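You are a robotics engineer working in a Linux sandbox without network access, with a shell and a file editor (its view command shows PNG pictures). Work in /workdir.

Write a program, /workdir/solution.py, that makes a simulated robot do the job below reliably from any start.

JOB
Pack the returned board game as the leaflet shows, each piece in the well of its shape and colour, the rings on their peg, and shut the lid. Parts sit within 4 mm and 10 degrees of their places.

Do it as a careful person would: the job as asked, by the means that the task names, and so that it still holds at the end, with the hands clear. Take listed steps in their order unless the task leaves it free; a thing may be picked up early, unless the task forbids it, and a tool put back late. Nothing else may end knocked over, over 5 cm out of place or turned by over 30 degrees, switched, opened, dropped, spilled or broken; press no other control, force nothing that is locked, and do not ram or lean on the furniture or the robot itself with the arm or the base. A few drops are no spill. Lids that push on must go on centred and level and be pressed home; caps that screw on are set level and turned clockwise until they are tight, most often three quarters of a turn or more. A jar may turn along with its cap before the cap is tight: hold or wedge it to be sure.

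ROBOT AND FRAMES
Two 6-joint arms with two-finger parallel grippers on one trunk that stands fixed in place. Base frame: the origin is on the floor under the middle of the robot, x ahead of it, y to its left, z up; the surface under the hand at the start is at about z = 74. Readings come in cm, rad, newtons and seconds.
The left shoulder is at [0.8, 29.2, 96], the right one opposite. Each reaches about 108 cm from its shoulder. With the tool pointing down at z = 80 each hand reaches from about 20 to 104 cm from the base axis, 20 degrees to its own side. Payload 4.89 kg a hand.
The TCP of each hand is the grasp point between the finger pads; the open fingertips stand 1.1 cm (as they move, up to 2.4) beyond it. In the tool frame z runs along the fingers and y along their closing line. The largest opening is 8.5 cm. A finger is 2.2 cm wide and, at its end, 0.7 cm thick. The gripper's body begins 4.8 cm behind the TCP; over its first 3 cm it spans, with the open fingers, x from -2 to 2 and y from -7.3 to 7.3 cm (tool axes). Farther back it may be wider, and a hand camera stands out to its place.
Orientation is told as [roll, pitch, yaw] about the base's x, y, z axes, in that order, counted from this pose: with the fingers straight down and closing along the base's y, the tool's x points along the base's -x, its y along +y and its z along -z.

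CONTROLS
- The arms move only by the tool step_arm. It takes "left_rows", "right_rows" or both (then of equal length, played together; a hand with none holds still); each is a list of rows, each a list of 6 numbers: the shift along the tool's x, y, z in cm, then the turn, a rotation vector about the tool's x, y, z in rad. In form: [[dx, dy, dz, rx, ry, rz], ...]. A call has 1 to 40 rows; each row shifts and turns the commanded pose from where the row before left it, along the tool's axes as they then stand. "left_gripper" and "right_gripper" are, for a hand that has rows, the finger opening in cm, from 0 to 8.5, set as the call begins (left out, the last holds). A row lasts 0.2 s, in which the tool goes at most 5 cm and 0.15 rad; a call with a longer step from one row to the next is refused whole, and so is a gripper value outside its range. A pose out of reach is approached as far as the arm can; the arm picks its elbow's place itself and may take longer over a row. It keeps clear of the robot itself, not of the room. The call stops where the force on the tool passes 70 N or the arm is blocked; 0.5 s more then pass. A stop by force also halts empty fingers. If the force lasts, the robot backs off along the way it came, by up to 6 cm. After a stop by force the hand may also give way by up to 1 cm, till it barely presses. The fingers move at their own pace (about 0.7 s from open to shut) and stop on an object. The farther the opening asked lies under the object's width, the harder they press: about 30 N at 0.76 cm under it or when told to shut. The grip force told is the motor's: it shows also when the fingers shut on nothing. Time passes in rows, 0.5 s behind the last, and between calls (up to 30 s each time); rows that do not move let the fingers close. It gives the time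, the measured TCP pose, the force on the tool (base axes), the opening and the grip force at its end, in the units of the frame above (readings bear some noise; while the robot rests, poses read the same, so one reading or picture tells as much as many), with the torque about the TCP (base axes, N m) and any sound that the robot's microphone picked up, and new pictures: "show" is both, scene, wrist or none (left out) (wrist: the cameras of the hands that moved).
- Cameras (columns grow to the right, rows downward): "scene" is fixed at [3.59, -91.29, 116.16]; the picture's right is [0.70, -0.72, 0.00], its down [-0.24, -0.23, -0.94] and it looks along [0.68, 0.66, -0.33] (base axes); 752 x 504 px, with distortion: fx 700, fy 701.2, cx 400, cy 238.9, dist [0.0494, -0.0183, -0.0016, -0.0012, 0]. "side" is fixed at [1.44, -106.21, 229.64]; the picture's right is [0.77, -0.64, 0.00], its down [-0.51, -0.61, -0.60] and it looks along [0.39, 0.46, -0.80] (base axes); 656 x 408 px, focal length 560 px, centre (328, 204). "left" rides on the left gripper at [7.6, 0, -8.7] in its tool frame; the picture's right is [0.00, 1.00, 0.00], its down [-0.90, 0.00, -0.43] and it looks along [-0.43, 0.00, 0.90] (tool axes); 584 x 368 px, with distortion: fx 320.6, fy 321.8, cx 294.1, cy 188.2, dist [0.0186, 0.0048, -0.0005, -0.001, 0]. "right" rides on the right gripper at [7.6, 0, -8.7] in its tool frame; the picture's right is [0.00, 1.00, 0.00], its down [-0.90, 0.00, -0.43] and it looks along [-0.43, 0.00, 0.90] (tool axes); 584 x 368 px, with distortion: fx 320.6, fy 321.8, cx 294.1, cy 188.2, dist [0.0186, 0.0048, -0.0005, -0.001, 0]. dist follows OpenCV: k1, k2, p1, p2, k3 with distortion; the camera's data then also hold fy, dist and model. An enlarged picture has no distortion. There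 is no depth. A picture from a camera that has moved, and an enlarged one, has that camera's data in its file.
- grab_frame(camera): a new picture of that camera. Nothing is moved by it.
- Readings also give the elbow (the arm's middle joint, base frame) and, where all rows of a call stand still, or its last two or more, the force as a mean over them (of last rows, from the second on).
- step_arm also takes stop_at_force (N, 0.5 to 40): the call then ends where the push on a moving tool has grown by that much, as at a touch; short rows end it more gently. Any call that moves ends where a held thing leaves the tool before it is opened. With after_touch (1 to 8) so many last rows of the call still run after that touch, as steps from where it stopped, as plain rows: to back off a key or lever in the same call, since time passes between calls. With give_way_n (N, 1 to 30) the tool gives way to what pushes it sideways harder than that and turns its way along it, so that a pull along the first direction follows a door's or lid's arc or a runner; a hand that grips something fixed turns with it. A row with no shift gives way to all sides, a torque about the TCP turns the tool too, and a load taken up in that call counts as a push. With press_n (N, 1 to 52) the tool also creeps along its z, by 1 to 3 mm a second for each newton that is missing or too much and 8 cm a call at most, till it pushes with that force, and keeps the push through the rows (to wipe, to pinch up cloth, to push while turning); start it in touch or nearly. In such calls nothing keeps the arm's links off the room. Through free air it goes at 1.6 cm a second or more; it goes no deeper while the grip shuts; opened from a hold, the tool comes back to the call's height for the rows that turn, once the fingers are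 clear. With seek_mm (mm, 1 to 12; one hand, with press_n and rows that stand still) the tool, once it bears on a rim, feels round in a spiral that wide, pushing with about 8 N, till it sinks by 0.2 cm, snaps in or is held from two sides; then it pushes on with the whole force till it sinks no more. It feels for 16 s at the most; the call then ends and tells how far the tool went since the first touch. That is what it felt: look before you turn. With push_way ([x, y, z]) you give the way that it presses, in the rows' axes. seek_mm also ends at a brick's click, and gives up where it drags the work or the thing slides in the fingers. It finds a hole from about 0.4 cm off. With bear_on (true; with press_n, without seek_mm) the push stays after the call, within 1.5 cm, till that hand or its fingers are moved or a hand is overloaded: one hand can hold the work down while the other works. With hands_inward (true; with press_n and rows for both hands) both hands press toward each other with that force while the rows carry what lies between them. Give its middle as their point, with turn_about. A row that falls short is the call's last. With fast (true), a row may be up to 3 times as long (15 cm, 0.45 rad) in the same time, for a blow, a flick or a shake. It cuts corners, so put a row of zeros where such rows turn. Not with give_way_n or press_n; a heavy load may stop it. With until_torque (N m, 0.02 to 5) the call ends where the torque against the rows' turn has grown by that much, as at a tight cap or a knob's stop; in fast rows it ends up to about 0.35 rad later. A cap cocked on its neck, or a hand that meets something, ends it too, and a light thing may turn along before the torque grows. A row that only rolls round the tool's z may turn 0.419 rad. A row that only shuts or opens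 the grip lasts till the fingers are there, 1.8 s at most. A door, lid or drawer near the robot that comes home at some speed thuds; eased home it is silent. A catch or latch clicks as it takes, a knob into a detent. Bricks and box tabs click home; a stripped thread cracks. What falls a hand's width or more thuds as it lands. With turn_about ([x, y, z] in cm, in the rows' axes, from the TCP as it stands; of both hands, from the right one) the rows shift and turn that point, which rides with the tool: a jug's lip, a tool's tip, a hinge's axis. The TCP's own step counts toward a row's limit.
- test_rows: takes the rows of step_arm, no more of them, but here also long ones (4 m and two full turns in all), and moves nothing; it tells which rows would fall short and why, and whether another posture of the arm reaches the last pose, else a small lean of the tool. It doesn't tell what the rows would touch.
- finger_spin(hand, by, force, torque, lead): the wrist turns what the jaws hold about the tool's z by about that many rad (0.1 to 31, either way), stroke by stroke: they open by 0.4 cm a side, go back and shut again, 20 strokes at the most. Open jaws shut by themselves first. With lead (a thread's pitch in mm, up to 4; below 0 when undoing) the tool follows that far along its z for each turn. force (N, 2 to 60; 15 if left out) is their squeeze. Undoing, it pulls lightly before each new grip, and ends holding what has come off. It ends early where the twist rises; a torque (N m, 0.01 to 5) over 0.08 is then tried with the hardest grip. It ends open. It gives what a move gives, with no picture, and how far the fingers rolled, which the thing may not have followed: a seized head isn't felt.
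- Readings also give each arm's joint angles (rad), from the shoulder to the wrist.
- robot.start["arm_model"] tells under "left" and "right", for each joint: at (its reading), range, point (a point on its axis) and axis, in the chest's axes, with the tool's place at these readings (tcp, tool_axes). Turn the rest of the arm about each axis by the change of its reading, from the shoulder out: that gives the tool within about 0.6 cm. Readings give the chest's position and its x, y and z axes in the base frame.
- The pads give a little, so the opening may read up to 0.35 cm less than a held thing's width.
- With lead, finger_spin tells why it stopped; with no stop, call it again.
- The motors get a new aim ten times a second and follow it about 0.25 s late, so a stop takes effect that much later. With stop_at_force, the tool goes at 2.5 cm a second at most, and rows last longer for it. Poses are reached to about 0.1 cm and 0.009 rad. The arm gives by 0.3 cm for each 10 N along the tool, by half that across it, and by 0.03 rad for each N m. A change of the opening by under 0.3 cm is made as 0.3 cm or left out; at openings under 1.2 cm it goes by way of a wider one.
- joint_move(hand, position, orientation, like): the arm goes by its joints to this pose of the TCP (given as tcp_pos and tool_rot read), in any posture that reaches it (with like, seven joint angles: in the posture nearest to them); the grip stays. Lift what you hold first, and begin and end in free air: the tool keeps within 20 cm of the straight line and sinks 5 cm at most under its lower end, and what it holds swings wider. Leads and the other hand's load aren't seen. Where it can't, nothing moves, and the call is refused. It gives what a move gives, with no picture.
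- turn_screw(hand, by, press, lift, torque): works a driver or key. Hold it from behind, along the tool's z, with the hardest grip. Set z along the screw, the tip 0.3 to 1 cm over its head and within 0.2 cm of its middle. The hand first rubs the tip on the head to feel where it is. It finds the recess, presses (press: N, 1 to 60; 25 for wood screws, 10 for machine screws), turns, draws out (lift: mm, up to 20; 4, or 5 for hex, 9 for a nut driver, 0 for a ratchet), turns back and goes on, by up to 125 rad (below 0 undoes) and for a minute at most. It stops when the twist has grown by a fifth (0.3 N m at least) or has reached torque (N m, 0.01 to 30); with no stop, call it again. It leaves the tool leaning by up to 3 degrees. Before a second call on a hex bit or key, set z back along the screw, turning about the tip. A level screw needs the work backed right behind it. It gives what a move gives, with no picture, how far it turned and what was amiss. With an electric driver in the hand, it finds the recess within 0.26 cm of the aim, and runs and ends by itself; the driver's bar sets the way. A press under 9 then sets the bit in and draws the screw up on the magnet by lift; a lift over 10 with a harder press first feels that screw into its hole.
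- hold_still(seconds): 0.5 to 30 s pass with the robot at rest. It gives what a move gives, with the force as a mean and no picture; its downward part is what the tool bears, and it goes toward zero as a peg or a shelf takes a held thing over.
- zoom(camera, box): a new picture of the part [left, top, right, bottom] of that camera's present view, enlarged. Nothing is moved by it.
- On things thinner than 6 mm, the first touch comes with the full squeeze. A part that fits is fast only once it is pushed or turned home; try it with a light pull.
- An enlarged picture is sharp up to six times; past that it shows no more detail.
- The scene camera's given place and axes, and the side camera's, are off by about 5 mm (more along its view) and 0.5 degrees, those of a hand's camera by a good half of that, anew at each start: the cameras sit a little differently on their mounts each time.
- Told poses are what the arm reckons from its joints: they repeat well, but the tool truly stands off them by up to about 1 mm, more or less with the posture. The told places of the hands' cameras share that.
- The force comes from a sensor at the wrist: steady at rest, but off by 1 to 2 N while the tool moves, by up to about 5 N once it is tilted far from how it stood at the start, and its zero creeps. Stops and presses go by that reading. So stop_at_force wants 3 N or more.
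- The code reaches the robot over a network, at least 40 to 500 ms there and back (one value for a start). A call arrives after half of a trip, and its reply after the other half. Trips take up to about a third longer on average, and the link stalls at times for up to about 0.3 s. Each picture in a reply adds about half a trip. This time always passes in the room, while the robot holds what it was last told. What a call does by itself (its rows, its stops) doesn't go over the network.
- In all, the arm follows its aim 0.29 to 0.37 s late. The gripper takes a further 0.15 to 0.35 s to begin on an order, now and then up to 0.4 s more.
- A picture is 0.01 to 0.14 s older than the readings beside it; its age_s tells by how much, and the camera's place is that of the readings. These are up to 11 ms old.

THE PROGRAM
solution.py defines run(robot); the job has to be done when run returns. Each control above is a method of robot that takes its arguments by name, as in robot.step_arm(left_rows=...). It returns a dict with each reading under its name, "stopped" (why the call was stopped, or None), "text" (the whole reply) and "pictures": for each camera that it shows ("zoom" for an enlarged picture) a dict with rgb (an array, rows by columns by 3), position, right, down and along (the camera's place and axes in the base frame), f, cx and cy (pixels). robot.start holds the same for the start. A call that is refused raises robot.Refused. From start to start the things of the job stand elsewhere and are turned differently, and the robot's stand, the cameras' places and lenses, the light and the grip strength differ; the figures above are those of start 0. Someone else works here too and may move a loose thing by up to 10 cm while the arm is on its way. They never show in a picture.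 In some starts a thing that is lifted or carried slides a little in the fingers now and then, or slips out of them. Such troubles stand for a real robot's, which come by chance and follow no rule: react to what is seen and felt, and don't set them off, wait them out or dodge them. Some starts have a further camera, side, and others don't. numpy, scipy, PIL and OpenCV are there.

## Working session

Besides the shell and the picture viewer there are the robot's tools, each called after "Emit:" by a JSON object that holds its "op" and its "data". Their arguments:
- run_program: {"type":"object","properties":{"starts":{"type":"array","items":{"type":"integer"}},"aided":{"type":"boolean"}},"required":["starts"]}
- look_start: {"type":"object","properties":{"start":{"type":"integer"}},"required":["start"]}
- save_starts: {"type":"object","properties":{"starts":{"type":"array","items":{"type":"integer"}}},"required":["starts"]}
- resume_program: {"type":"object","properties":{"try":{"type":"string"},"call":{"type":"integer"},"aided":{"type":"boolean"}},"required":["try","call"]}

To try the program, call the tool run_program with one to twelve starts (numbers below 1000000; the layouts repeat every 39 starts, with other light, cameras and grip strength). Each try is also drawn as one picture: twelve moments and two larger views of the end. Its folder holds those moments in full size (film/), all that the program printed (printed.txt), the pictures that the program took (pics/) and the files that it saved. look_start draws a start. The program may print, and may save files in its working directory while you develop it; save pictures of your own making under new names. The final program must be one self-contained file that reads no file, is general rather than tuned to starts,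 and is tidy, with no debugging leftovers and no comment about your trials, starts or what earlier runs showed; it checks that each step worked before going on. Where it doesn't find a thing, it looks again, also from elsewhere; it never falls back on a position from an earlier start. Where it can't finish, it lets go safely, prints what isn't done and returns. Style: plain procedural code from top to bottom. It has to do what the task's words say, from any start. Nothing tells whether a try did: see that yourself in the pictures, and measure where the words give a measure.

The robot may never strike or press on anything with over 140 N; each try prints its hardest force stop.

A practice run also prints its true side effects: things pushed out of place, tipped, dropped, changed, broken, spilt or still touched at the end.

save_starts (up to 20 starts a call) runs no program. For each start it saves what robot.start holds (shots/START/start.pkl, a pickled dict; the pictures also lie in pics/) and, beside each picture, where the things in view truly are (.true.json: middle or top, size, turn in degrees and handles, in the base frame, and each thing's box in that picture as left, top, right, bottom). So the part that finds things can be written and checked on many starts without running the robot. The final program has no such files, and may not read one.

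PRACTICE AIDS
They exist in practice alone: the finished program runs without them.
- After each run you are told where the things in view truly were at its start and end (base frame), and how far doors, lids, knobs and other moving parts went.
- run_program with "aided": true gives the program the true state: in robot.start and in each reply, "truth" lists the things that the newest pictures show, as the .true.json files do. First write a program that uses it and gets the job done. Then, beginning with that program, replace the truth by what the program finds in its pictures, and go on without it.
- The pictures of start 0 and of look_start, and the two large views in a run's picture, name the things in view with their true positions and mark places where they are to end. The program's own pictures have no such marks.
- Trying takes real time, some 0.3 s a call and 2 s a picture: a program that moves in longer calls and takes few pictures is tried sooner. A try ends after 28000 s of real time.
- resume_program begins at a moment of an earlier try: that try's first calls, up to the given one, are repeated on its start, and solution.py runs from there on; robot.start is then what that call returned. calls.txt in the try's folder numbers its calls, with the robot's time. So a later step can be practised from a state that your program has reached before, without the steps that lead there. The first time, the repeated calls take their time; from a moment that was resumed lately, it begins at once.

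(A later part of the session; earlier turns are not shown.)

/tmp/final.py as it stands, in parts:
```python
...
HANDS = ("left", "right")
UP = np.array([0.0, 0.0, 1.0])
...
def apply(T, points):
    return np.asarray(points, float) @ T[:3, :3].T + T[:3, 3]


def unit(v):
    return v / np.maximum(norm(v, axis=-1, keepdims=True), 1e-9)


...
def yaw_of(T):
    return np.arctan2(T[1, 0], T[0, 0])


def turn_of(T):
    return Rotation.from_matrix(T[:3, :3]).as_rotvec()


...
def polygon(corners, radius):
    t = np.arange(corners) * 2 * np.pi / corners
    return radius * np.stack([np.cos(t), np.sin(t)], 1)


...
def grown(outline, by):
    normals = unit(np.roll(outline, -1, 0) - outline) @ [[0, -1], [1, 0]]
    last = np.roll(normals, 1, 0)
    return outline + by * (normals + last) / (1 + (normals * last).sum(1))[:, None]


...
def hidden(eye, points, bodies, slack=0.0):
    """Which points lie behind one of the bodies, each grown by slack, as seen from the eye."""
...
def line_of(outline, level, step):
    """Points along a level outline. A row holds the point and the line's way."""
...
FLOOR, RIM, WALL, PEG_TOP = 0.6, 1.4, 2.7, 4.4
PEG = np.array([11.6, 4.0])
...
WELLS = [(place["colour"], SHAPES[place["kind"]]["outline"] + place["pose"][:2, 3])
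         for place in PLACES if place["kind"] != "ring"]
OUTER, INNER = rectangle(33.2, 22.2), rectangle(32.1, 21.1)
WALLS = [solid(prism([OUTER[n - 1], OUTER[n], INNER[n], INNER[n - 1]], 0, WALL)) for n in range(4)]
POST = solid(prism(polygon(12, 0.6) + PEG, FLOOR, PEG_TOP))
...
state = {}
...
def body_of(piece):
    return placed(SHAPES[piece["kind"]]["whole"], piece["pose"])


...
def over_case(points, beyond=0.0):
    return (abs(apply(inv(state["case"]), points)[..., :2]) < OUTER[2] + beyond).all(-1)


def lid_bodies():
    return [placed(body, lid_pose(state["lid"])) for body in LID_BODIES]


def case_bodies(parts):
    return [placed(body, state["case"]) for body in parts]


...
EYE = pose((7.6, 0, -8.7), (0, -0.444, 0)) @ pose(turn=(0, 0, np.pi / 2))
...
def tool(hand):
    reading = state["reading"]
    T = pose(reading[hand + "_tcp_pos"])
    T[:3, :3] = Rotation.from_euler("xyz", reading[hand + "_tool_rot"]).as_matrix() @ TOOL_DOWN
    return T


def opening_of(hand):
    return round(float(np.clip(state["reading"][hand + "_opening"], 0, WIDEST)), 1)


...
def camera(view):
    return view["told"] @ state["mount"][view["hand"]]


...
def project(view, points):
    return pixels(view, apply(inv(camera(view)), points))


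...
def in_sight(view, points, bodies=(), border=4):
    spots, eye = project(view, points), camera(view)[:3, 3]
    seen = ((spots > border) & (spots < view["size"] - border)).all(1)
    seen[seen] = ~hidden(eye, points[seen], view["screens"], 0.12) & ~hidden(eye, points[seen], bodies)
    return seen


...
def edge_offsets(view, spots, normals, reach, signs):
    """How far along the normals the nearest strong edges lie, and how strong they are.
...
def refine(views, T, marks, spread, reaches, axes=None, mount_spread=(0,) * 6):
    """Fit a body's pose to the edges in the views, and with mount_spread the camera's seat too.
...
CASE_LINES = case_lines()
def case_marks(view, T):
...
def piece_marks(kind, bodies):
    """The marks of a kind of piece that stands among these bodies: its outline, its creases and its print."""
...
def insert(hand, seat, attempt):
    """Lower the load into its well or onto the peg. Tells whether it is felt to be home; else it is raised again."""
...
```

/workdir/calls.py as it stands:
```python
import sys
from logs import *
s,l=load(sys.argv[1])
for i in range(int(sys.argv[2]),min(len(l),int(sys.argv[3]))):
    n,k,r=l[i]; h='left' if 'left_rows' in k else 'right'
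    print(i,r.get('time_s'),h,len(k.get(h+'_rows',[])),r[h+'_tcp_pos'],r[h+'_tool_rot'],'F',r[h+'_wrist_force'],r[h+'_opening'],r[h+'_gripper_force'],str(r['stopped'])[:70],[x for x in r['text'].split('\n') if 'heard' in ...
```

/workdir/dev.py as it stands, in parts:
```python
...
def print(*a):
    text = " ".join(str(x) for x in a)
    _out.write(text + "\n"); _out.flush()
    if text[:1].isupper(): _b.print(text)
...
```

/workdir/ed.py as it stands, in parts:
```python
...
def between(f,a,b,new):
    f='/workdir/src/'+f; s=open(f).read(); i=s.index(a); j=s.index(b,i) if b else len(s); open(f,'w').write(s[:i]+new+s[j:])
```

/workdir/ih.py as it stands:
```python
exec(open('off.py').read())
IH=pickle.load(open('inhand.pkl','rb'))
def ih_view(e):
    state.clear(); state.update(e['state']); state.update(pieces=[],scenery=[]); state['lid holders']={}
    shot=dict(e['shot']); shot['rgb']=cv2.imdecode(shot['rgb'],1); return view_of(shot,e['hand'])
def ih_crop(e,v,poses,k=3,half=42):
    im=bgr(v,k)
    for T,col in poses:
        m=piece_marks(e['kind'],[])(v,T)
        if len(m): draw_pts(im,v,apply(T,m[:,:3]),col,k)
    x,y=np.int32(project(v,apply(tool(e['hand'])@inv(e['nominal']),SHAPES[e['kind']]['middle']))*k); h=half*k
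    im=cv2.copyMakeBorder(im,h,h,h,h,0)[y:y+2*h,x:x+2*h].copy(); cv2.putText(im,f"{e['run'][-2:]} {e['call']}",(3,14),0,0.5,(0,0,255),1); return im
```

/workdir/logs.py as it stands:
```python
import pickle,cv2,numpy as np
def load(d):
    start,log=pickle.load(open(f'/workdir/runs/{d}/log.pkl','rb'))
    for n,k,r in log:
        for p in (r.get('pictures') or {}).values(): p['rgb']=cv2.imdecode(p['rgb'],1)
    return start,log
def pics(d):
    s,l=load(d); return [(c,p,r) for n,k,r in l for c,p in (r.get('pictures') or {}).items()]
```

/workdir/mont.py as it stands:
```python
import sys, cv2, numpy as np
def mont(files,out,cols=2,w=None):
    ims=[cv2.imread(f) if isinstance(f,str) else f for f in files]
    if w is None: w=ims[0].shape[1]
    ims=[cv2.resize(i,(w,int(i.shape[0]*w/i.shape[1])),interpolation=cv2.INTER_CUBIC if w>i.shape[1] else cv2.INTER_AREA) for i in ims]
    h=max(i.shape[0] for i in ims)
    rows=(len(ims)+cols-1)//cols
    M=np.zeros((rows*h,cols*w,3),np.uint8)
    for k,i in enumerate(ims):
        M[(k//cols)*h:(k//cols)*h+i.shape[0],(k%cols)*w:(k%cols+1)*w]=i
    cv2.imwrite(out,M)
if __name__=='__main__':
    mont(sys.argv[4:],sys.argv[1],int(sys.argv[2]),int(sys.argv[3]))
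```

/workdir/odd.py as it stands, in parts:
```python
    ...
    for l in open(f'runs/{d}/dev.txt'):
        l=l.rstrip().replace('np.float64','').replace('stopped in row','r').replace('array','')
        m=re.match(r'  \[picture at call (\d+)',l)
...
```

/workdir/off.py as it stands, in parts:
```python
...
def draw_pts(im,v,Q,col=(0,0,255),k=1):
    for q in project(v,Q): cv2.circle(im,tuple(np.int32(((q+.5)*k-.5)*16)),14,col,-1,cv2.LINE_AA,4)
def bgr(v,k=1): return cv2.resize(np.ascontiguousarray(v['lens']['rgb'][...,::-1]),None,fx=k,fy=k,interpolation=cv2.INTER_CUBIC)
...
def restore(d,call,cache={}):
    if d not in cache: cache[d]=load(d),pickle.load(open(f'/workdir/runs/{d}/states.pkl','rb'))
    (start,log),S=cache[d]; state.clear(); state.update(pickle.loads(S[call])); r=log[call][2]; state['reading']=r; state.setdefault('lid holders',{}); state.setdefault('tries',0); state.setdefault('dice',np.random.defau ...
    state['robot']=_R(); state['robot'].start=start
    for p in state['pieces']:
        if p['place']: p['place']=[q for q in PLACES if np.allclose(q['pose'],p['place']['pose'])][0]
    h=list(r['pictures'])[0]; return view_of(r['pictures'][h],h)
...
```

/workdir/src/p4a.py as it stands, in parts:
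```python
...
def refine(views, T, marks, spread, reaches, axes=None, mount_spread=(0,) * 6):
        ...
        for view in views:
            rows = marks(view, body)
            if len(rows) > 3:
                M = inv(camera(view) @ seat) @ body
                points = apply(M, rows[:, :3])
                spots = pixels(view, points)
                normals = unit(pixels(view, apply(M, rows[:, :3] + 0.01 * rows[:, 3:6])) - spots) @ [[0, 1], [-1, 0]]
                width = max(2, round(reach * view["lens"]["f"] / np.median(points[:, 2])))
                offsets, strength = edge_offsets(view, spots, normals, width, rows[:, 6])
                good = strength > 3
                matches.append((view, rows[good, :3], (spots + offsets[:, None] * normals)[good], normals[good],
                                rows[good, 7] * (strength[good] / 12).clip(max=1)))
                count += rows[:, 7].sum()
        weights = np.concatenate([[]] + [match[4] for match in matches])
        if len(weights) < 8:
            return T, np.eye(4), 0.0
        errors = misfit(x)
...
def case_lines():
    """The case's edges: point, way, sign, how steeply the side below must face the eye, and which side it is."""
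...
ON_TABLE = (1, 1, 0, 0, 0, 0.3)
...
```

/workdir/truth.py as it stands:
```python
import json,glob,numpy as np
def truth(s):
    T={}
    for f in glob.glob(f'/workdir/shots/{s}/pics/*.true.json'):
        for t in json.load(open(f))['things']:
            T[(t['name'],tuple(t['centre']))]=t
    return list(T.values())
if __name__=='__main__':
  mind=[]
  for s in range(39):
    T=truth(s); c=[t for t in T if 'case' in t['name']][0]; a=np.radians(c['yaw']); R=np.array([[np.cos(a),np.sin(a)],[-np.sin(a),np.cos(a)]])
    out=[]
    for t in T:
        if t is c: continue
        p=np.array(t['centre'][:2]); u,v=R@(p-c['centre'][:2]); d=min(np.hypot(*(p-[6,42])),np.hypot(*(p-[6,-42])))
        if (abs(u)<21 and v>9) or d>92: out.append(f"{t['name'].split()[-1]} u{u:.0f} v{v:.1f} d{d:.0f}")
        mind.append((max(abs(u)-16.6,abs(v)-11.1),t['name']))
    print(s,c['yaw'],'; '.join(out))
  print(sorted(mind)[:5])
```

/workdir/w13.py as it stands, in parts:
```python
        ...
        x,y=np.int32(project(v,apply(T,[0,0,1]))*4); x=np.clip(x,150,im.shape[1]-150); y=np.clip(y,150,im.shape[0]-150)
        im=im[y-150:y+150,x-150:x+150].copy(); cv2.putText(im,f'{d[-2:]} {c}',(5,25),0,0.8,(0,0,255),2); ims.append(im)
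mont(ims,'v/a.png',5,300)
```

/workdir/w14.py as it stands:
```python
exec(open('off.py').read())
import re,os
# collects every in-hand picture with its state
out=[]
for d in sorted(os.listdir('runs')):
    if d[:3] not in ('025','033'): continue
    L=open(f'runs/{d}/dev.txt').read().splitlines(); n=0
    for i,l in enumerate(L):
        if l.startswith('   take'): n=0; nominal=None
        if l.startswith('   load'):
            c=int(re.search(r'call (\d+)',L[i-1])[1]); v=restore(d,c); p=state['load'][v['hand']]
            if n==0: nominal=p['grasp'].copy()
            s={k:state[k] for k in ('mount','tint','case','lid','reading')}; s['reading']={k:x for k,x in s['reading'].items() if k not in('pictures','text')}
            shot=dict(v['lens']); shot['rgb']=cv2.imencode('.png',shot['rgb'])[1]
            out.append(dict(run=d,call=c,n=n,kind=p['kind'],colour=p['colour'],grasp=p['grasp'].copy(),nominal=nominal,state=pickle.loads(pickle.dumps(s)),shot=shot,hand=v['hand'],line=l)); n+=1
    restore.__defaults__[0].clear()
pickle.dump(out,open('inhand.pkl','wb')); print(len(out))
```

View /workdir/v/a.png

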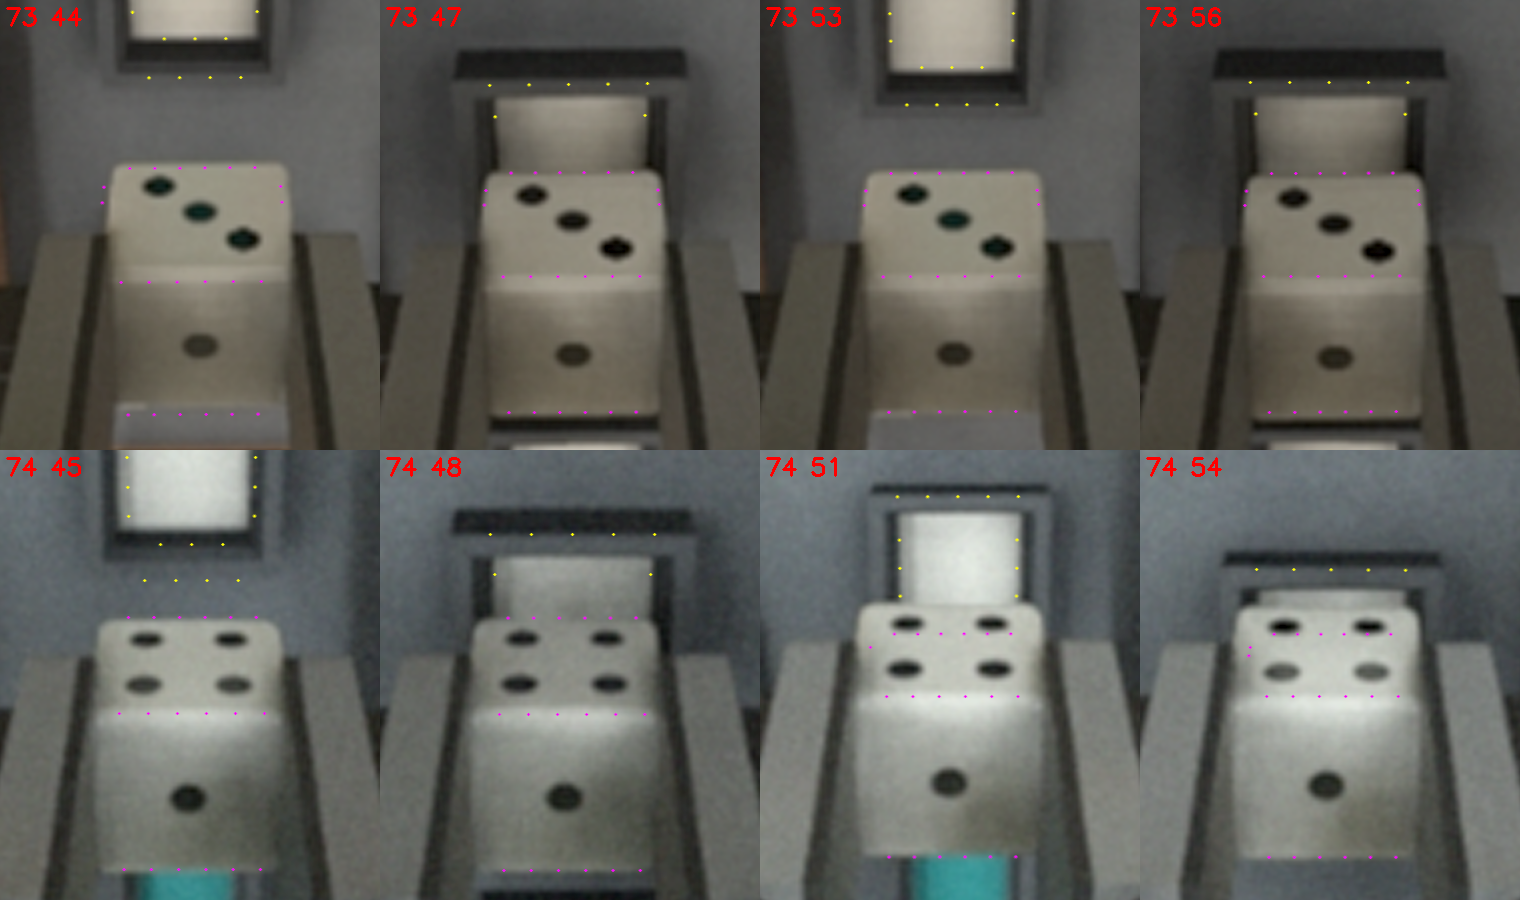

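```bash
cd /workdir && export OMP_NUM_THREADS=1; awk '/^red beacon/{f=1} f' runs/033_start79/dev.txt | grep -vE "^   case|entry" | sed 's/  \[picture at call \([0-9]*\).*/@\1/' | tr '\n' ' ' | sed 's/   */ /g; s/stopped in row//g' | cut -c1-4200
```

```text
red beacon 958.5 @375 fit 0.84 True 0.01 take right [ 84.7 -48. ] 0.72 0.04 0.05 0 1.2 @382 load 0.69 0.69 [-0.05 0.06 0. ] [-0. -0. -0.] @385 load 0.43 0.43 [0.02 0.06 0. ] [-0. -0. -0.] down  10 [ 0.03 -0.01 -0.02] @391 seated 0.75 [ 0. -0.04 0. ] beacon blue beacon 1011.3 @394 fit 0.87 True 0.0 take left [88.4 21.4] 0.73 0.11 0.06 24 1.7 @403 load 0.85 0.85 [0.33 0.07 0.01] [ 0. -0. -0.] @406 load 0.85 0.85 [-0.02 0.06 0. ] [-0. -0. -0.] down  6 [-0.13 0.03 0.67] @412 load 0.92 0.92 [0.03 0.06 0.01] [-0. -0. -0.] @415 load 0.85 0.85 [-0.02 0.06 0. ] [-0. 0. 0.] down  4 [0.03 0.07 0.9 ] @421 load 0.95 0.95 [0.02 0.08 0.01] [-0. -0. -0.] @424 load 0.85 0.85 [-0.01 0.06 0. ] [ 0. 0. -0.] down  5 [0.1 0.09 0.91] @430 load 0.88 0.88 [-0.01 0.1 0. ] [-0. -0. 0.] @433 load 0.84 0.84 [0.03 0.07 0. ] [-0. 0. 0.] down  5 [-0.04 0.12 0.9 ] @439 load 0.92 0.92 [-0.02 0.07 0. ] [ 0. -0. 0.] @442 load 0.82 0.82 [0.02 0.07 0. ] [ 0. -0. -0.] down  5 [-0.02 -0.07 0.9 ] @448 load 0.9 0.9 [-0.02 0.06 0. ] [ 0. -0. -0.] @454 load 0.89 0.89 [-0.14 0.17 0. ] [ 0. -0. 0.] relayed [66. 20. 74.] 1.0 @461 fit 0.9 True 0.0 take left [66. 20.] 0.8 0.07 0.05 24 1.1 @471 load 0.97 0.97 [0.24 0.08 0.01] [ 0. -0. -0.] @474 load 0.87 0.87 [-0.04 0.09 0. ] [-0. 0. 0.] down  5 [-0.06 -0. 0.89] @480 load 0.93 0.93 [0.04 0.07 0.01] [ 0. -0. -0.] @483 load 0.81 0.81 [-0. 0.08 0. ] [0. 0. 0.] down  5 [-0.01 -0.09 0.9 ] @489 load 0.91 0.91 [-0.01 0.09 0.01] [-0. -0. -0.] @492 load 0.82 0.82 [0.02 0.07 0. ] [-0. -0. -0.] down  5 [0.1 0. 0.89] @498 load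 0.94 0.94 [-0.04 0.1 0.01] [ 0. -0. -0.] @501 load 0.82 0.82 [0.01 0.09 0. ] [0. 0. 0.] down  6 [-0.12 0.06 0.87] @507 load 0.95 0.95 [0.01 0.1 0.01] [ 0. -0. -0.] @510 load 0.87 0.87 [0.03 0.09 0. ] [-0. -0. 0.] down  5 [-0.03 -0.12 0.87] @516 load 0.9 0.9 [-0.01 0.09 0.01] [-0. -0. -0.] @521 load 0.88 0.88 [-0.25 0.14 -0. ] [0. 0. 0.] relayed [66. 20. 73.9] 1.0 @528 fit 0.83 True 0.0 take left [66. 20.] 0.71 0.11 0.04 24 1.1 @538 load 0.91 0.91 [0.19 0.08 0.01] [ 0. -0. -0.] @541 load 0.83 0.83 [0.01 0.11 0. ] [ 0. -0. -0.] down  5 [0.06 0.03 0.87] @547 load 0.91 0.91 [0.02 0.08 0.01] [-0. -0. -0.] @550 load 0.78 0.78 [-0.01 0.1 0. ] [-0. -0. 0.] down  5 [0.06 0. 0.86] @556 load 0.88 0.88 [-0.02 0.09 0.01] [ 0. -0. -0.] @559 load 0.78 0.78 [0.01 0.07 0. ] [-0. -0. -0.] down  5 [0.1 0.1 0.85] @565 load 0.91 0.91 [0.02 0.1 0. ] [-0. -0. 0.] @568 load 0.84 0.84 [-0.01 0.07 0. ] [-0. 0. 0.] down  5 [-0.06 0.16 0.84] @574 load 0.88 0.88 [-0.01 0.1 0. ] [-0. -0. -0.] @577 load 0.81 0.81 [-0. 0.07 0. ] [-0. -0. -0.] down  5 [-0.02 -0.15 0.86] @583 load 0.87 0.87 [-0.01 0.1 0. ] [-0. -0. -0.] @588 load 0.87 0.87 [-0.22 0.17 -0. ] [-0. 0. 0.] relayed [66. 20.1 74. ] 1.0 @599 fit 0.7 True 0.0 take right [66. 20.] 0.63 0.16 0.05 8 1.2 @609 load 0.7 0.7 [-0.1 -0. 0. ] [-0. 0. 0.] @612 load 0.65 0.65 [-0.02 -0.06 0. ] [ 0. -0. 0.] down  7 [-0.04 0.04 0.52] @618 load 0.65 0.65 [0.01 0.01 0.01] [-0. -0. 0.] @621 load 0.7 0.7 [ 0. -0.02 0. ] [-0. -0. 0.] down  11 [-0. 0. -0.02] @627 seated 0.8 [ 0.02 -0.04 0. ] beacon green beacon 1469.7 @629 fit 0.82 True 0.0 take right [ 65.3 -29. ] 0.72 0.04 0.02 8 0.7 @636 load 0.58 0.58 [ 0.01 -0.01 0.01] [ 0. -0. 0.] @639 load 0.67 0.67 [ 0.03 -0.04 0.01] [-0. -0. 0.] down  11 [0.02 0.05 0.02] @645 seated 0.85 [-0.02 -0. 0. ] beacon yellow beacon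 1507.3 @647 fit 0.87 True 0.01 take right [ 65.8 -35.5] 0.7 0.02 0.07 0 0.8 @654 load 0.63 0.63 [-0.03 0.09 0.01] [ 0. -0. 0.] @657 load 0.67 0.67 [0.03 0.08 0. ] [-0. -0. 0.] down  11 [-0.02 -0.03 0. ] @663 seated 0.8 [-0. 0. 0.01] beacon @665 @668 @671 seated 0.99 [ 0.11 0.03 -0.02] island seated 0.99 [-0.07 0.02 -0.04] island seated 0.91 [-0.05 -0.07 0.06] beacon seated 0.88 [-0.01 -0.06 0.08] ring seated 0.88 [-0.03 0.06 0.03] beacon seated 0.96 [ 0.04 -0.02 -0.03] boat seated 0.88 [-0.09 -0.02 -0.03] boat seated 0.95 [ 0.08 0.01 -0.01] die seated 0.9 [-0.07 -0.06 -0.04] boat seated 0.98 [-0.03 -0.01 -0.04] island seated 0.91 [-0.04 -0.03 0.05] beacon seated 0.86 [-0.09 0.07 -0.01] boat seated 0.87 [-0.04 0.04 -0. ] card pack seated 1.03 [-0.01 0.06 -0.03] die seated 0.91 [-0.06 -0.03 0.06] beacon seated 0.61 [ 0.12 -0.15 -0.01] sand timer
```

```bash
cd /workdir && export OMP_NUM_THREADS=1; cat > w16.py <<'EOF'
exec(open('off.py').read())
ims=[]
for d,cs in (('033_start79',[403,406,415,454,471,474,538,612]),):
    for c in cs:
        v=restore(d,c); h=v['hand']; p=state['load'][h]; k=3; im=bgr(v,k); T=tool(h)@inv(p['grasp'])
        m=piece_marks(p['kind'],[])(v,T); draw_pts(im,v,apply(T,m[:,:3]),(255,0,255),k)
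        m=case_marks(v,state['case']); draw_pts(im,v,apply(state['case'],m[:,:3]),(0,255,255),k)
        x,y=np.int32(project(v,apply(tool(h),[0,0,0]))*k); im=im[y-250:y+200,x-190:x+190].copy(); im=np.uint8(255*(im/255)**0.75); cv2.putText(im,f'{d[-2:]} {c}',(5,25),0,0.8,(0,0,255),2); ims.append(im)
        print(d,c,inv(p['grasp'])[:3,3].round(2),inv(p['grasp'])[:3,2].round(2),state['mount'][h][:3,3].round(2),opening_of(h))
mont(ims,'v/a.png',4,380)
EOF
python3 w16.py; python3 calls.py 033_start79 396 411
```

```text
033_start79 403 [-0.94  0.03  3.61] [ 0.41  0.   -0.91] [ 0.24  0.03 -0.33] 2.3
033_start79 406 [-0.61  0.07  3.62] [ 0.41  0.   -0.91] [ 0.24  0.03 -0.33] 2.3
033_start79 415 [-0.61  0.06  3.62] [ 0.41  0.   -0.91] [ 0.24  0.03 -0.33] 2.3
033_start79 454 [-0.66  0.06  3.65] [ 0.41  0.   -0.91] [ 0.24  0.03 -0.33] 2.3
033_start79 471 [-1.03 -0.02  3.49] [ 0.41 -0.   -0.91] [ 0.24  0.03 -0.33] 2.3
033_start79 474 [-0.79  0.08  3.5 ] [ 0.41 -0.   -0.91] [ 0.24  0.03 -0.33] 2.3
033_start79 538 [-0.98 -0.03  3.56] [ 0.4  -0.   -0.92] [ 0.24  0.03 -0.33] 2.3
033_start79 612 [-0.42 -0.    3.54] [ 0.14  0.   -0.99] [-0.07  0.08  0.42] 2.3
396 1030.5 left 9 [88.72, 21.77, 79.44] [-0.002, 0.414, 1.088] F [1.7, 0.0, -0.8] 3.51 0.1 None []
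397 1032.7 left 7 [88.76, 21.87, 77.67] [0.003, 0.417, 1.096] F [1.3, 0.3, -0.8] 3.51 0.1 None []
398 1034.9 left 5 [88.76, 21.87, 77.68] [0.003, 0.417, 1.096] F [1.4, 0.4, -0.5] 2.28 23.1 None []
399 1037.3 left 8 [88.63, 21.85, 83.94] [0.003, 0.417, 1.096] F [1.5, 0.2, -1.2] 2.28 23.0 None []
400 1041.3 left 15 [81.41, 15.08, 109.41] [-0.359, 0.028, 0.298] F [0.7, 0.1, -0.7] 2.28 22.9 None []
401 1046.1 left 20 [68.75, -9.02, 83.94] [-0.068, 0.235, -0.744] F [0.0, 0.1, 1.5] 2.28 23.5 None []
402 1048.7 left 9 [65.22, -3.46, 83.94] [0.005, 0.417, -1.152] F [-0.6, -0.1, 2.3] 2.28 23.6 None []
403 1049.7 left 1 [65.22, -3.46, 83.94] [0.005, 0.417, -1.15] F [-0.5, -0.3, 2.2] 2.28 23.0 None []
404 1051.2 left 3 [65.22, -3.75, 83.95] [0.005, 0.417, -1.15] F [-0.4, 0.2, 2.5] 2.28 22.6 None []
405 1053.6 left 8 [65.23, -3.73, 80.08] [-0.005, 0.421, -1.155] F [-0.4, 0.0, 2.1] 2.28 23.2 None []
406 1054.6 left 1 [65.23, -3.72, 80.07] [-0.005, 0.421, -1.155] F [-0.3, -0.2, 2.3] 2.28 23.1 None []
407 1056.3 left 4 [65.26, -3.79, 79.58] [0.005, 0.419, -1.15] F [-0.7, 0.0, 2.6] 2.28 23.4 None []
408 1057.7 left 3 [65.32, -3.77, 79.22] [0.005, 0.419, -1.15] F [-0.5, -0.3, 2.6] 2.28 23.1 None []
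409 1059.5 left 11 [65.36, -3.64, 78.83] [0.005, 0.419, -1.15] F [0.3, 0.8, 2.7] 2.28 22.9 stopped in row 6 (left hand): the force on the tool changed by as much []
410 1061.7 left 7 [65.29, -3.64, 83.95] [-0.003, 0.419, -1.154] F [-0.6, -0.1, 2.1] 2.28 23.3 None []
```

View /workdir/v/a.png

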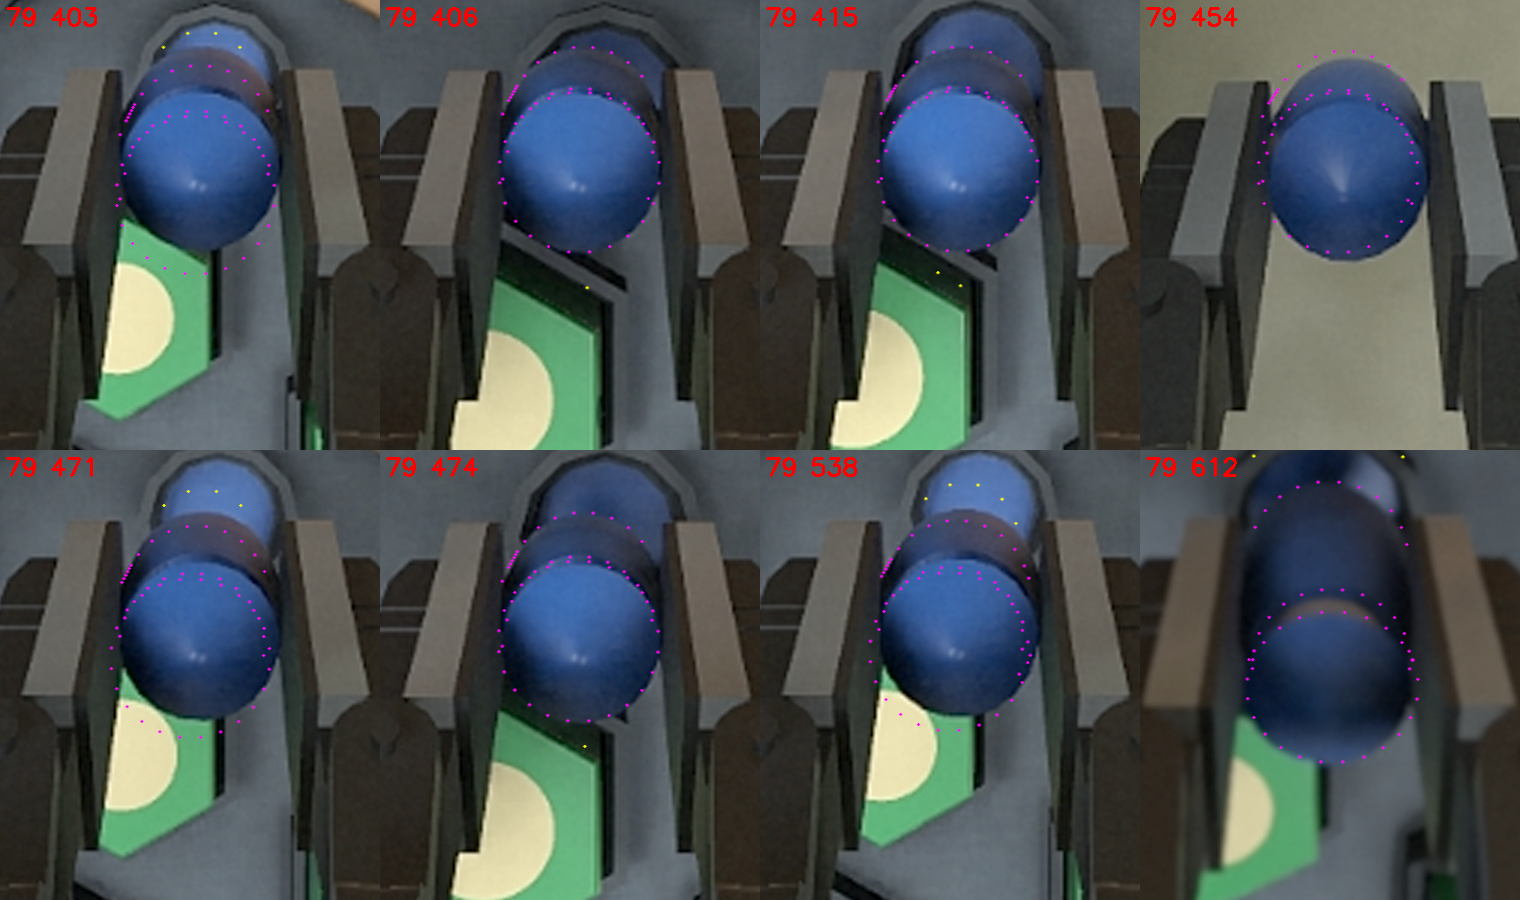

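```bash
cd /workdir && export OMP_NUM_THREADS=1; awk '/^blue beacon/{f=1} f' runs/033_start79/dev.txt | grep -E "^   case|entry|picture" | head -24 | sed 's/  \[picture at call \([0-9]*\).*/@\1/' | tr '\n' ' ' | sed 's/   */ /g'; cat > w16.py <<'EOF'
exec(open('off.py').read())
ims=[]
for d,cs in (('033_start79',[406,412]),):
    for c in cs:
        v=restore(d,c); h=v['hand']; k=2; im=bgr(v,k); im=np.uint8(255*(im/255)**0.75)
        m=case_marks(v,state['case']); draw_pts(im,v,apply(state['case'],m[:,:3]),(0,255,255),k)
        R=CASE_LINES[norm(CASE_LINES[:,:2]-[-5.8,7.6],axis=1)<2]; draw_pts(im,v,apply(state['case'],R[R[:,2]==RIM,:3]),(0,0,255),k)
        ims.append(im[:560,200:1000]); print(state['case'][:2,3],np.degrees(yaw_of(state['case'])),turn_of(state['mount'][h]).round(4).tolist())
mont(ims,'v/a.png',2,800)
EOF
python3 w16.py
```

```text
@394 @403 @406 entry [0. 0.07 1.06] @412 case 35 0.72 [ 0.17 -0.26] 0.72 @415 entry [0.04 0.06 1.13] @421 case 46 0.74 [-0. -0.14] 0.74 @424 entry [0.1 0.08 1.18] @430 case 47 0.72 [ 0.02 -0.01] 0.72 @433 entry [-0.03 0.14 1.11] @439 case 48 0.72 [-0.04 -0.01] 0.72 @442 entry [-0.01 -0.07 1.11] @448 @454 @461 @471 [ 69.93 -11.06] -6.139706196322312 [-0.0044, -0.0029, 0.0001]
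[ 69.93 -11.06] -6.139706196322312 [-0.0044, -0.0029, 0.0001]
```

View /workdir/v/a.png

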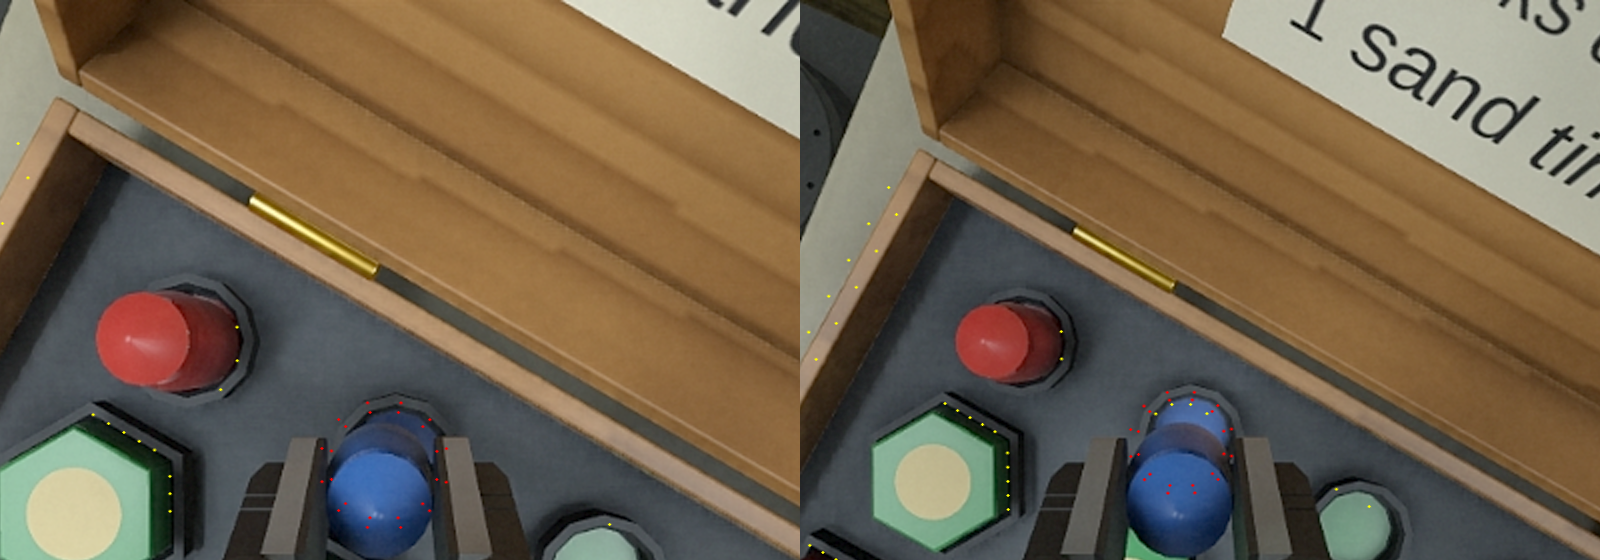

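```bash
cd /workdir && export OMP_NUM_THREADS=1; sed -i "s/s={k:state\[k\] for k in ('mount','tint','case','lid','reading')}/s={k:state[k] for k in ('mount','tint','case','lid','reading','pieces','scenery')}/; s/line=l))/line=l,after=L[i+1:i+4]))/" w14.py && python3 w14.py && sed -i "s/state.update(pieces=\[\],scenery=\[\]); //" ih.py && cat > w17.py <<'EOF'
exec(open('ih.py').read())
import collections
groups={'inner hid':np.c_[line_of(INNER, WALL, 1.2)], 'inner vis':line_of(INNER, WALL, 1.2),'outer':line_of(OUTER, WALL, 1.2),'foot':line_of(INNER,FLOOR,1.2)}
for nm,g in (('rim in',0.2),('rim out',0.445)):
    for f in ('hid','vis'): groups[nm+' '+f]=np.vstack([line_of(grown(o,g),RIM,0.5) for _,o in WELLS])
groups['rim foot vis']=np.vstack([line_of(grown(o,0.445),FLOOR,0.5) for _,o in WELLS])
res=collections.defaultdict(list); counts=[]
for n,e in enumerate(IH):
    v=ih_view(e); m=case_marks(v,state['case'])
    if over_case(tool(e['hand'])[:3,3]): counts.append((len(m),e['kind'],e['run'][-2:],e['call']))
    if n%5 or len(m)<100: continue
    T,_,s=refine([v],state['case'],case_marks,(0.3,0.3,0,0,0,0.01),(0.5,0.3,0.2,0.12))
    if s<0.7: continue
    eye=camera(v)[:3,3]
    for nm,rows in groups.items():
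        rays=apply(inv(T),eye)-rows[:,:3]; out=np.cross(rows[:,3:6],UP); facing=(out*rays).sum(1)/rays[:,2]*(1 if 'out' in nm or 'rim foot' in nm else -1)
        keep=(facing<-0.02) if 'hid' in nm else (facing>0.15) if nm!='outer' else facing>-99
        keep&=(norm(rays,axis=1)<26)&(rows[:,1]<11)
        rows=rows[keep]; out=out[keep]
        if not len(rows): continue
        P=apply(T,rows[:,:3]+0.03*UP); ok=in_sight(v,P,case_bodies(WALLS+[POST])+lid_bodies(),10)&~hidden(eye,P,[body_of(p) for p in state['pieces']],0.25)
        if ok.sum()<4: continue
        rows=rows[ok]; out=out[ok]; sp=project(v,apply(T,rows[:,:3])); nn=project(v,apply(T,rows[:,:3]+0.01*rows[:,3:6]))-sp; nn=unit(nn)@[[0,1],[-1,0]]
        gain=((project(v,apply(T,rows[:,:3]+0.01*out))-sp)*nn).sum(1)/0.01
        for sign in (-1,1):
            o,st=edge_offsets(v,sp,nn,3,np.full(len(rows),sign)); res[nm,sign]+=list(zip(o/gain,st))
for k,a in res.items():
    a=np.array(a); g=a[:,1]>3; print(k,len(a),'found',g.mean().round(2),'offset',np.percentile(a[g,0],[10,25,50,75,90]).round(3).tolist(),'strength',np.median(a[g,1]).round(1))
c=np.array([x[0] for x in counts]); print(np.percentile(c,[0,1,5,25,50]),(c<45).sum(),len(c),[x for x in counts if x[0]<45 and x[2]!='79'])
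EOF
python3 w17.py
```

```text
1030
('inner hid', -1) 407 found 0.03 offset [-0.166, -0.156, -0.138, 0.066, 0.078] strength 3.8
('inner hid', 1) 407 found 1.0 offset [-0.057, -0.04, -0.027, -0.011, -0.003] strength 42.1
('inner vis', -1) 1719 found 0.05 offset [0.088, 0.105, 0.124, 0.154, 0.208] strength 4.2
('inner vis', 1) 1719 found 1.0 offset [-0.043, -0.03, -0.018, -0.006, 0.006] strength 43.8
('outer', -1) 1538 found 0.62 offset [-0.115, -0.095, -0.06, -0.038, -0.02] strength 15.4
('outer', 1) 1538 found 0.65 offset [-0.019, -0.006, 0.008, 0.025, 0.052] strength 13.3
('foot', -1) 743 found 0.6 offset [-0.038, -0.025, -0.011, 0.006, 0.022] strength 9.1
('foot', 1) 743 found 0.43 offset [-0.115, -0.095, -0.054, 0.134, 0.181] strength 4.5
('rim in hid', -1) 4263 found 0.76 offset [-0.099, -0.073, -0.04, 0.011, 0.052] strength 25.0
('rim in hid', 1) 4263 found 0.62 offset [-0.002, 0.019, 0.043, 0.064, 0.088] strength 13.7
('rim in vis', -1) 3428 found 0.02 offset [0.199, 0.213, 0.222, 0.242, 0.27] strength 9.3
('rim in vis', 1) 3428 found 1.0 offset [-0.03, -0.017, -0.004, 0.004, 0.013] strength 21.2
('rim out hid', -1) 6499 found 0.46 offset [-0.024, -0.011, 0.001, 0.014, 0.026] strength 8.8
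('rim out hid', 1) 6499 found 0.33 offset [-0.212, -0.037, -0.01, 0.019, 0.116] strength 8.3
('rim out vis', -1) 5978 found 0.99 offset [0.003, 0.014, 0.026, 0.039, 0.053] strength 28.1
('rim out vis', 1) 5978 found 0.25 offset [-0.208, -0.178, -0.141, 0.16, 0.18] strength 13.6
('rim foot vis', -1) 5942 found 0.21 offset [-0.18, -0.165, -0.149, -0.131, -0.113] strength 25.5
('rim foot vis', 1) 5942 found 0.98 offset [-0.01, 0.002, 0.014, 0.027, 0.039] strength 18.5
[ 11.  30.  43.  80. 119.] 54 1005 [(28, 'beacon', '62', 366), (24, 'beacon', '62', 369), (39, 'beacon', '64', 395), (39, 'ring', '65', 290), (39, 'ring', '65', 293), (39, 'ring', '65', 299), (39, 'ring', '65', 302), (33, 'beacon', '66', 489), (26, 'beacon', '66', 492), (27, 'beacon', '68', 438), (36, 'beacon', '68', 456), (41, 'beacon', '69', 428), (39, 'beacon', '70', 394), (38, 'beacon', '71', 391), (20, 'beacon', '73', 384), (11, 'beacon', '73', 387), (42, 'beacon', '73', 406), (41, 'beacon', '73', 409), (39, 'beacon', '73', 415), (42, 'beacon', '73', 418), (43, 'beacon', '73', 471), (39, 'beacon', '74', 421), (42, 'beacon', '76', 422), (34, 'beacon', '77', 513), (40, 'beacon', '78', 416), (40, 'beacon', '80', 371), (39, 'beacon', '80', 374), (31, 'beacon', '80', 415), (31, 'beacon', '80', 433), (30, 'beacon', '80', 436), (34, 'beacon', '81', 409), (43, 'beacon', '82', 431)]
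```

```bash
cd /workdir && export OMP_NUM_THREADS=1; cat > w18.py <<'EOF'
exec(open('ih.py').read())
import collections
R=collections.defaultdict(list); ims=[]
for e in IH:
    v=ih_view(e); h=e['hand']; M=inv(tool(h))@v['told']; R[e['run'],h].append(np.r_[M[:3,3],turn_of(inv(EYE)@M)*57.3,project(v,tool(h)[:3,3])])
    if e['run'].endswith('79') and e['call'] in (448,454,471,521):
        print(e['call'],R[e['run'],h][-1].round(3).tolist(),opening_of(h),e['shot'].get('age_s')); im=bgr(v,3)[500:1050,600:1150]; ims.append(im)
for k in list(R)[:6]+[('033_start79','left')]: print(k,np.std(R[k],0).round(3).tolist(),np.ptp(R[k],axis=0).round(2).tolist())
mont(ims,'v/a.png',4,390)
EOF
python3 w18.py
```

```text
448 [7.666, 0.046, -8.527, 0.029, 0.016, -0.012, 286.878, 278.699] 2.3 0.026
454 [7.582, 0.137, -8.558, -0.081, 0.094, -0.019, 283.891, 275.586] 2.3 0.045
471 [7.691, 0.067, -8.544, 0.04, 0.006, -0.013, 286.367, 278.999] 2.3 0.041
521 [7.517, 0.103, -8.603, -0.043, 0.098, -0.007, 284.863, 273.485] 2.3 0.023
('025_start60', 'left') [0.069, 0.07, 0.016, 0.032, 0.038, 0.039, 2.043, 1.694] [0.22, 0.25, 0.06, 0.11, 0.13, 0.12, 7.05, 6.07]
('025_start60', 'right') [0.058, 0.043, 0.019, 0.048, 0.059, 0.051, 1.079, 1.103] [0.2, 0.16, 0.08, 0.23, 0.23, 0.2, 3.85, 4.38]
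('025_start61', 'left') [0.04, 0.087, 0.019, 0.04, 0.04, 0.025, 2.436, 0.884] [0.17, 0.22, 0.07, 0.14, 0.13, 0.08, 6.15, 4.13]
('025_start61', 'right') [0.031, 0.051, 0.016, 0.035, 0.031, 0.027, 1.54, 0.79] [0.14, 0.17, 0.06, 0.12, 0.13, 0.1, 5.44, 3.25]
('025_start62', 'left') [0.049, 0.071, 0.021, 0.082, 0.07, 0.049, 1.84, 1.063] [0.2, 0.21, 0.07, 0.23, 0.24, 0.23, 5.57, 4.11]
('025_start62', 'right') [0.023, 0.058, 0.015, 0.072, 0.107, 0.048, 2.216, 0.85] [0.1, 0.19, 0.06, 0.23, 0.3, 0.19, 6.76, 2.87]
('033_start79', 'left') [0.048, 0.045, 0.026, 0.04, 0.038, 0.037, 1.335, 1.435] [0.23, 0.23, 0.1, 0.18, 0.17, 0.15, 7.22, 6.45]
```

View /workdir/v/a.png

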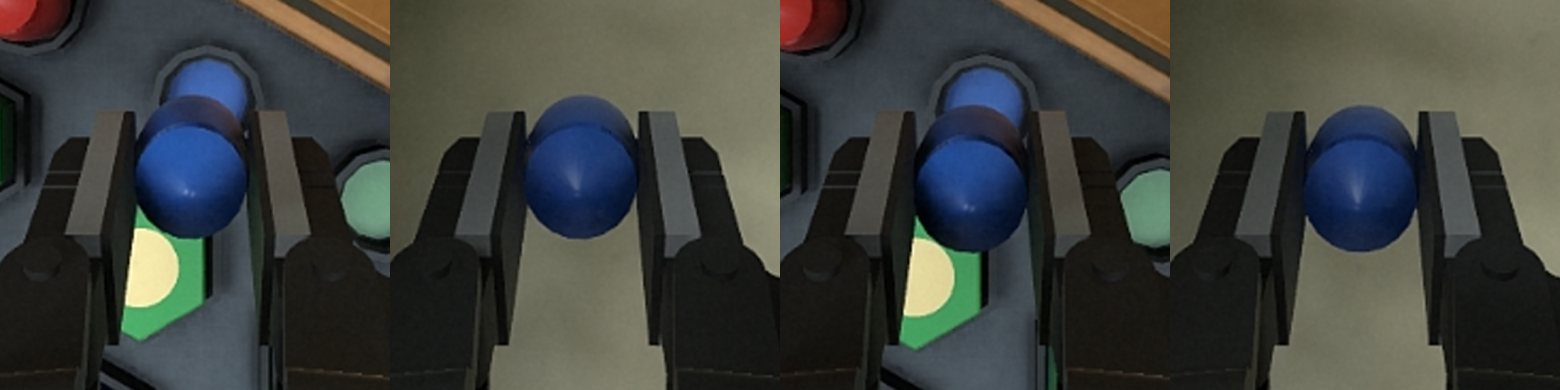

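```bash
cd /workdir && export OMP_NUM_THREADS=1; cp -r src src_v7; cat > /tmp/e.py <<'EOF'
import sys; sys.path.insert(0,'/workdir')
from ed import *
between('p4a.py','def case_lines():','def box_marks','''def case_lines():
    """The case's edges: point, way, sign, how steeply the side at it must face the eye, which side that is,
    and how many pixels a cm it takes to make them out."""
    lines = [(line_of(INNER, WALL, 1.2), 1, -99, -1, 0), (line_of(OUTER, WALL, 1.2), 0, -99, 1, 0),
             (line_of(polygon(24, 1.75) + PEG, FLOOR, 1), -1, -99, 1, 0)]
    for _, outline in WELLS:
        inner, outer = grown(outline, 0.2), grown(outline, 0.45)
        lines += [(line_of(outline, FLOOR, 0.5), -1, -0.1, -1, 0), (line_of(inner, RIM, 0.5), 1, 0.15, -1, 13),
                  (line_of(outer, RIM, 0.5), -1, 0.15, 1, 13), (line_of(outer, FLOOR, 0.5), 1, 0.15, 1, 13)]
    rows = np.vstack([np.c_[line, np.tile(more, (len(line), 1))] for line, *more in lines])
    return rows[rows[:, 1] < 11]


CASE_LINES = case_lines()


def case_marks(view, T):
    rows = CASE_LINES
    rays = apply(inv(T), camera(view)[:3, 3]) - rows[:, :3]
    facing = (np.cross(rows[:, 3:6], UP) * rays).sum(1) * rows[:, 8] / rays[:, 2]
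    rows = rows[(facing > rows[:, 7]) & (view["lens"]["f"] / norm(rays, axis=1) > rows[:, 9])]
    points = apply(T, rows[:, :3] + 0.03 * UP)
    seen = in_sight(view, points, case_bodies(WALLS + [POST]) + lid_bodies(), 10)
    seen &= ~hidden(camera(view)[:3, 3], points, [body_of(piece) for piece in state["pieces"]], 0.25)
    return np.c_[rows[:, :7], np.ones(len(rows))][seen]


''')
EOF
python3 /tmp/e.py; cat > w19.py <<'EOF'
exec(open('off.py').read())
for d in sys.argv[1:]:
    start,log=load(d); S=pickle.load(open(f'runs/{d}/states.pkl','rb')); calls=[c for c in S if 14<c<200]
    for hand in HANDS:
        V=[]
        for c in calls:
            if hand in log[c][2]['pictures']:
                v=restore(d,c)
                if 'case' in state and len(case_marks(v,state['case']))>120: v['tool']=tool(hand); v['told0']=v['told']; v['pcs']=state['pieces']; V.append(v)
        if len(V)<6: continue
        V=V[::max(1,len(V)//14)]; case0=state['case']; mount0=state['mount'][hand]; M0=inv(V[0]['tool'])@V[0]['told0']
        def marks(v,T): state['pieces']=v['pcs']; return case_marks(v,T)
        out=[]
        for mode in ('told','tool'):
            for v in V: v['told']=v['told0'] if mode=='told' else v['tool']@M0
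            state['mount'][hand]=mount0
            C,seat,s=refine(V,case0,marks,ON_TABLE,(0.5,0.3,0.2,0.15),mount_spread=(0.1,0.1,0.1,0.002,0.002,0.002)); state['mount'][hand]=mount0@seat
            P=np.array([refine([v],C,marks,(0.3,0.3,0,0,0,0.0001),(0.5,0.3,0.2,0.12))[0][:2,3] for v in V])
            out.append(f"{mode} s {s:.2f} sd {P.std(0).round(3).tolist()} at {C[:2,3].round(2).tolist()}")
        print(d,hand,len(V),*out,flush=True)
    restore.__defaults__[0].clear()
EOF
python3 w19.py 033_start79 033_start73 033_start80 025_start60 & python3 w19.py 025_start62 033_start74 033_start77 033_start83; wait
```

```text
025_start62 left 15 told s 0.91 sd [0.015, 0.011] at [80.78, -0.64] tool s 0.91 sd [0.017, 0.014] at [80.81, -0.56]
033_start79 left 20 told s 0.87 sd [0.036, 0.015] at [70.21, -10.8] tool s 0.88 sd [0.027, 0.015] at [70.2, -10.99]
025_start62 right 14 told s 0.93 sd [0.017, 0.013] at [80.85, -0.63] tool s 0.92 sd [0.017, 0.02] at [80.76, -0.6]
033_start79 right 9 told s 0.82 sd [0.018, 0.009] at [70.07, -10.98] tool s 0.83 sd [0.019, 0.013] at [70.12, -10.99]
033_start73 left 6 told s 0.94 sd [0.008, 0.011] at [82.67, -17.46] tool s 0.95 sd [0.011, 0.021] at [82.63, -17.63]
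033_start74 left 23 told s 0.87 sd [0.013, 0.015] at [73.79, 4.51] tool s 0.85 sd [0.017, 0.024] at [73.75, 4.61]
033_start74 right 9 told s 0.89 sd [0.045, 0.018] at [73.67, 4.86] tool s 0.87 sd [0.024, 0.042] at [73.66, 4.82]
033_start73 right 23 told s 0.89 sd [0.009, 0.017] at [82.53, -17.5] tool s 0.88 sd [0.013, 0.02] at [82.61, -17.5]
033_start77 left 15 told s 0.94 sd [0.013, 0.027] at [82.62, -6.83] tool s 0.94 sd [0.015, 0.021] at [82.66, -6.75]
033_start80 left 23 told s 0.92 sd [0.011, 0.01] at [72.28, -0.18] tool s 0.90 sd [0.02, 0.012] at [72.22, -0.19]
033_start77 right 13 told s 0.86 sd [0.016, 0.023] at [82.76, -6.7] tool s 0.87 sd [0.017, 0.021] at [82.68, -6.72]
033_start80 right 8 told s 0.94 sd [0.019, 0.01] at [72.17, -0.16] tool s 0.94 sd [0.022, 0.009] at [72.24, -0.19]
033_start83 left 16 told s 0.90 sd [0.011, 0.014] at [73.76, -5.71] tool s 0.90 sd [0.011, 0.016] at [73.87, -5.67]
025_start60 left 17 told s 0.83 sd [0.041, 0.017] at [78.01, -5.41] tool s 0.82 sd [0.023, 0.021] at [78.08, -5.53]
033_start83 right 17 told s 0.93 sd [0.014, 0.019] at [73.87, -5.66] tool s 0.91 sd [0.02, 0.017] at [73.83, -5.63]
025_start60 right 12 told s 0.87 sd [0.013, 0.014] at [78.16, -5.67] tool s 0.87 sd [0.019, 0.019] at [78.16, -5.6]
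```

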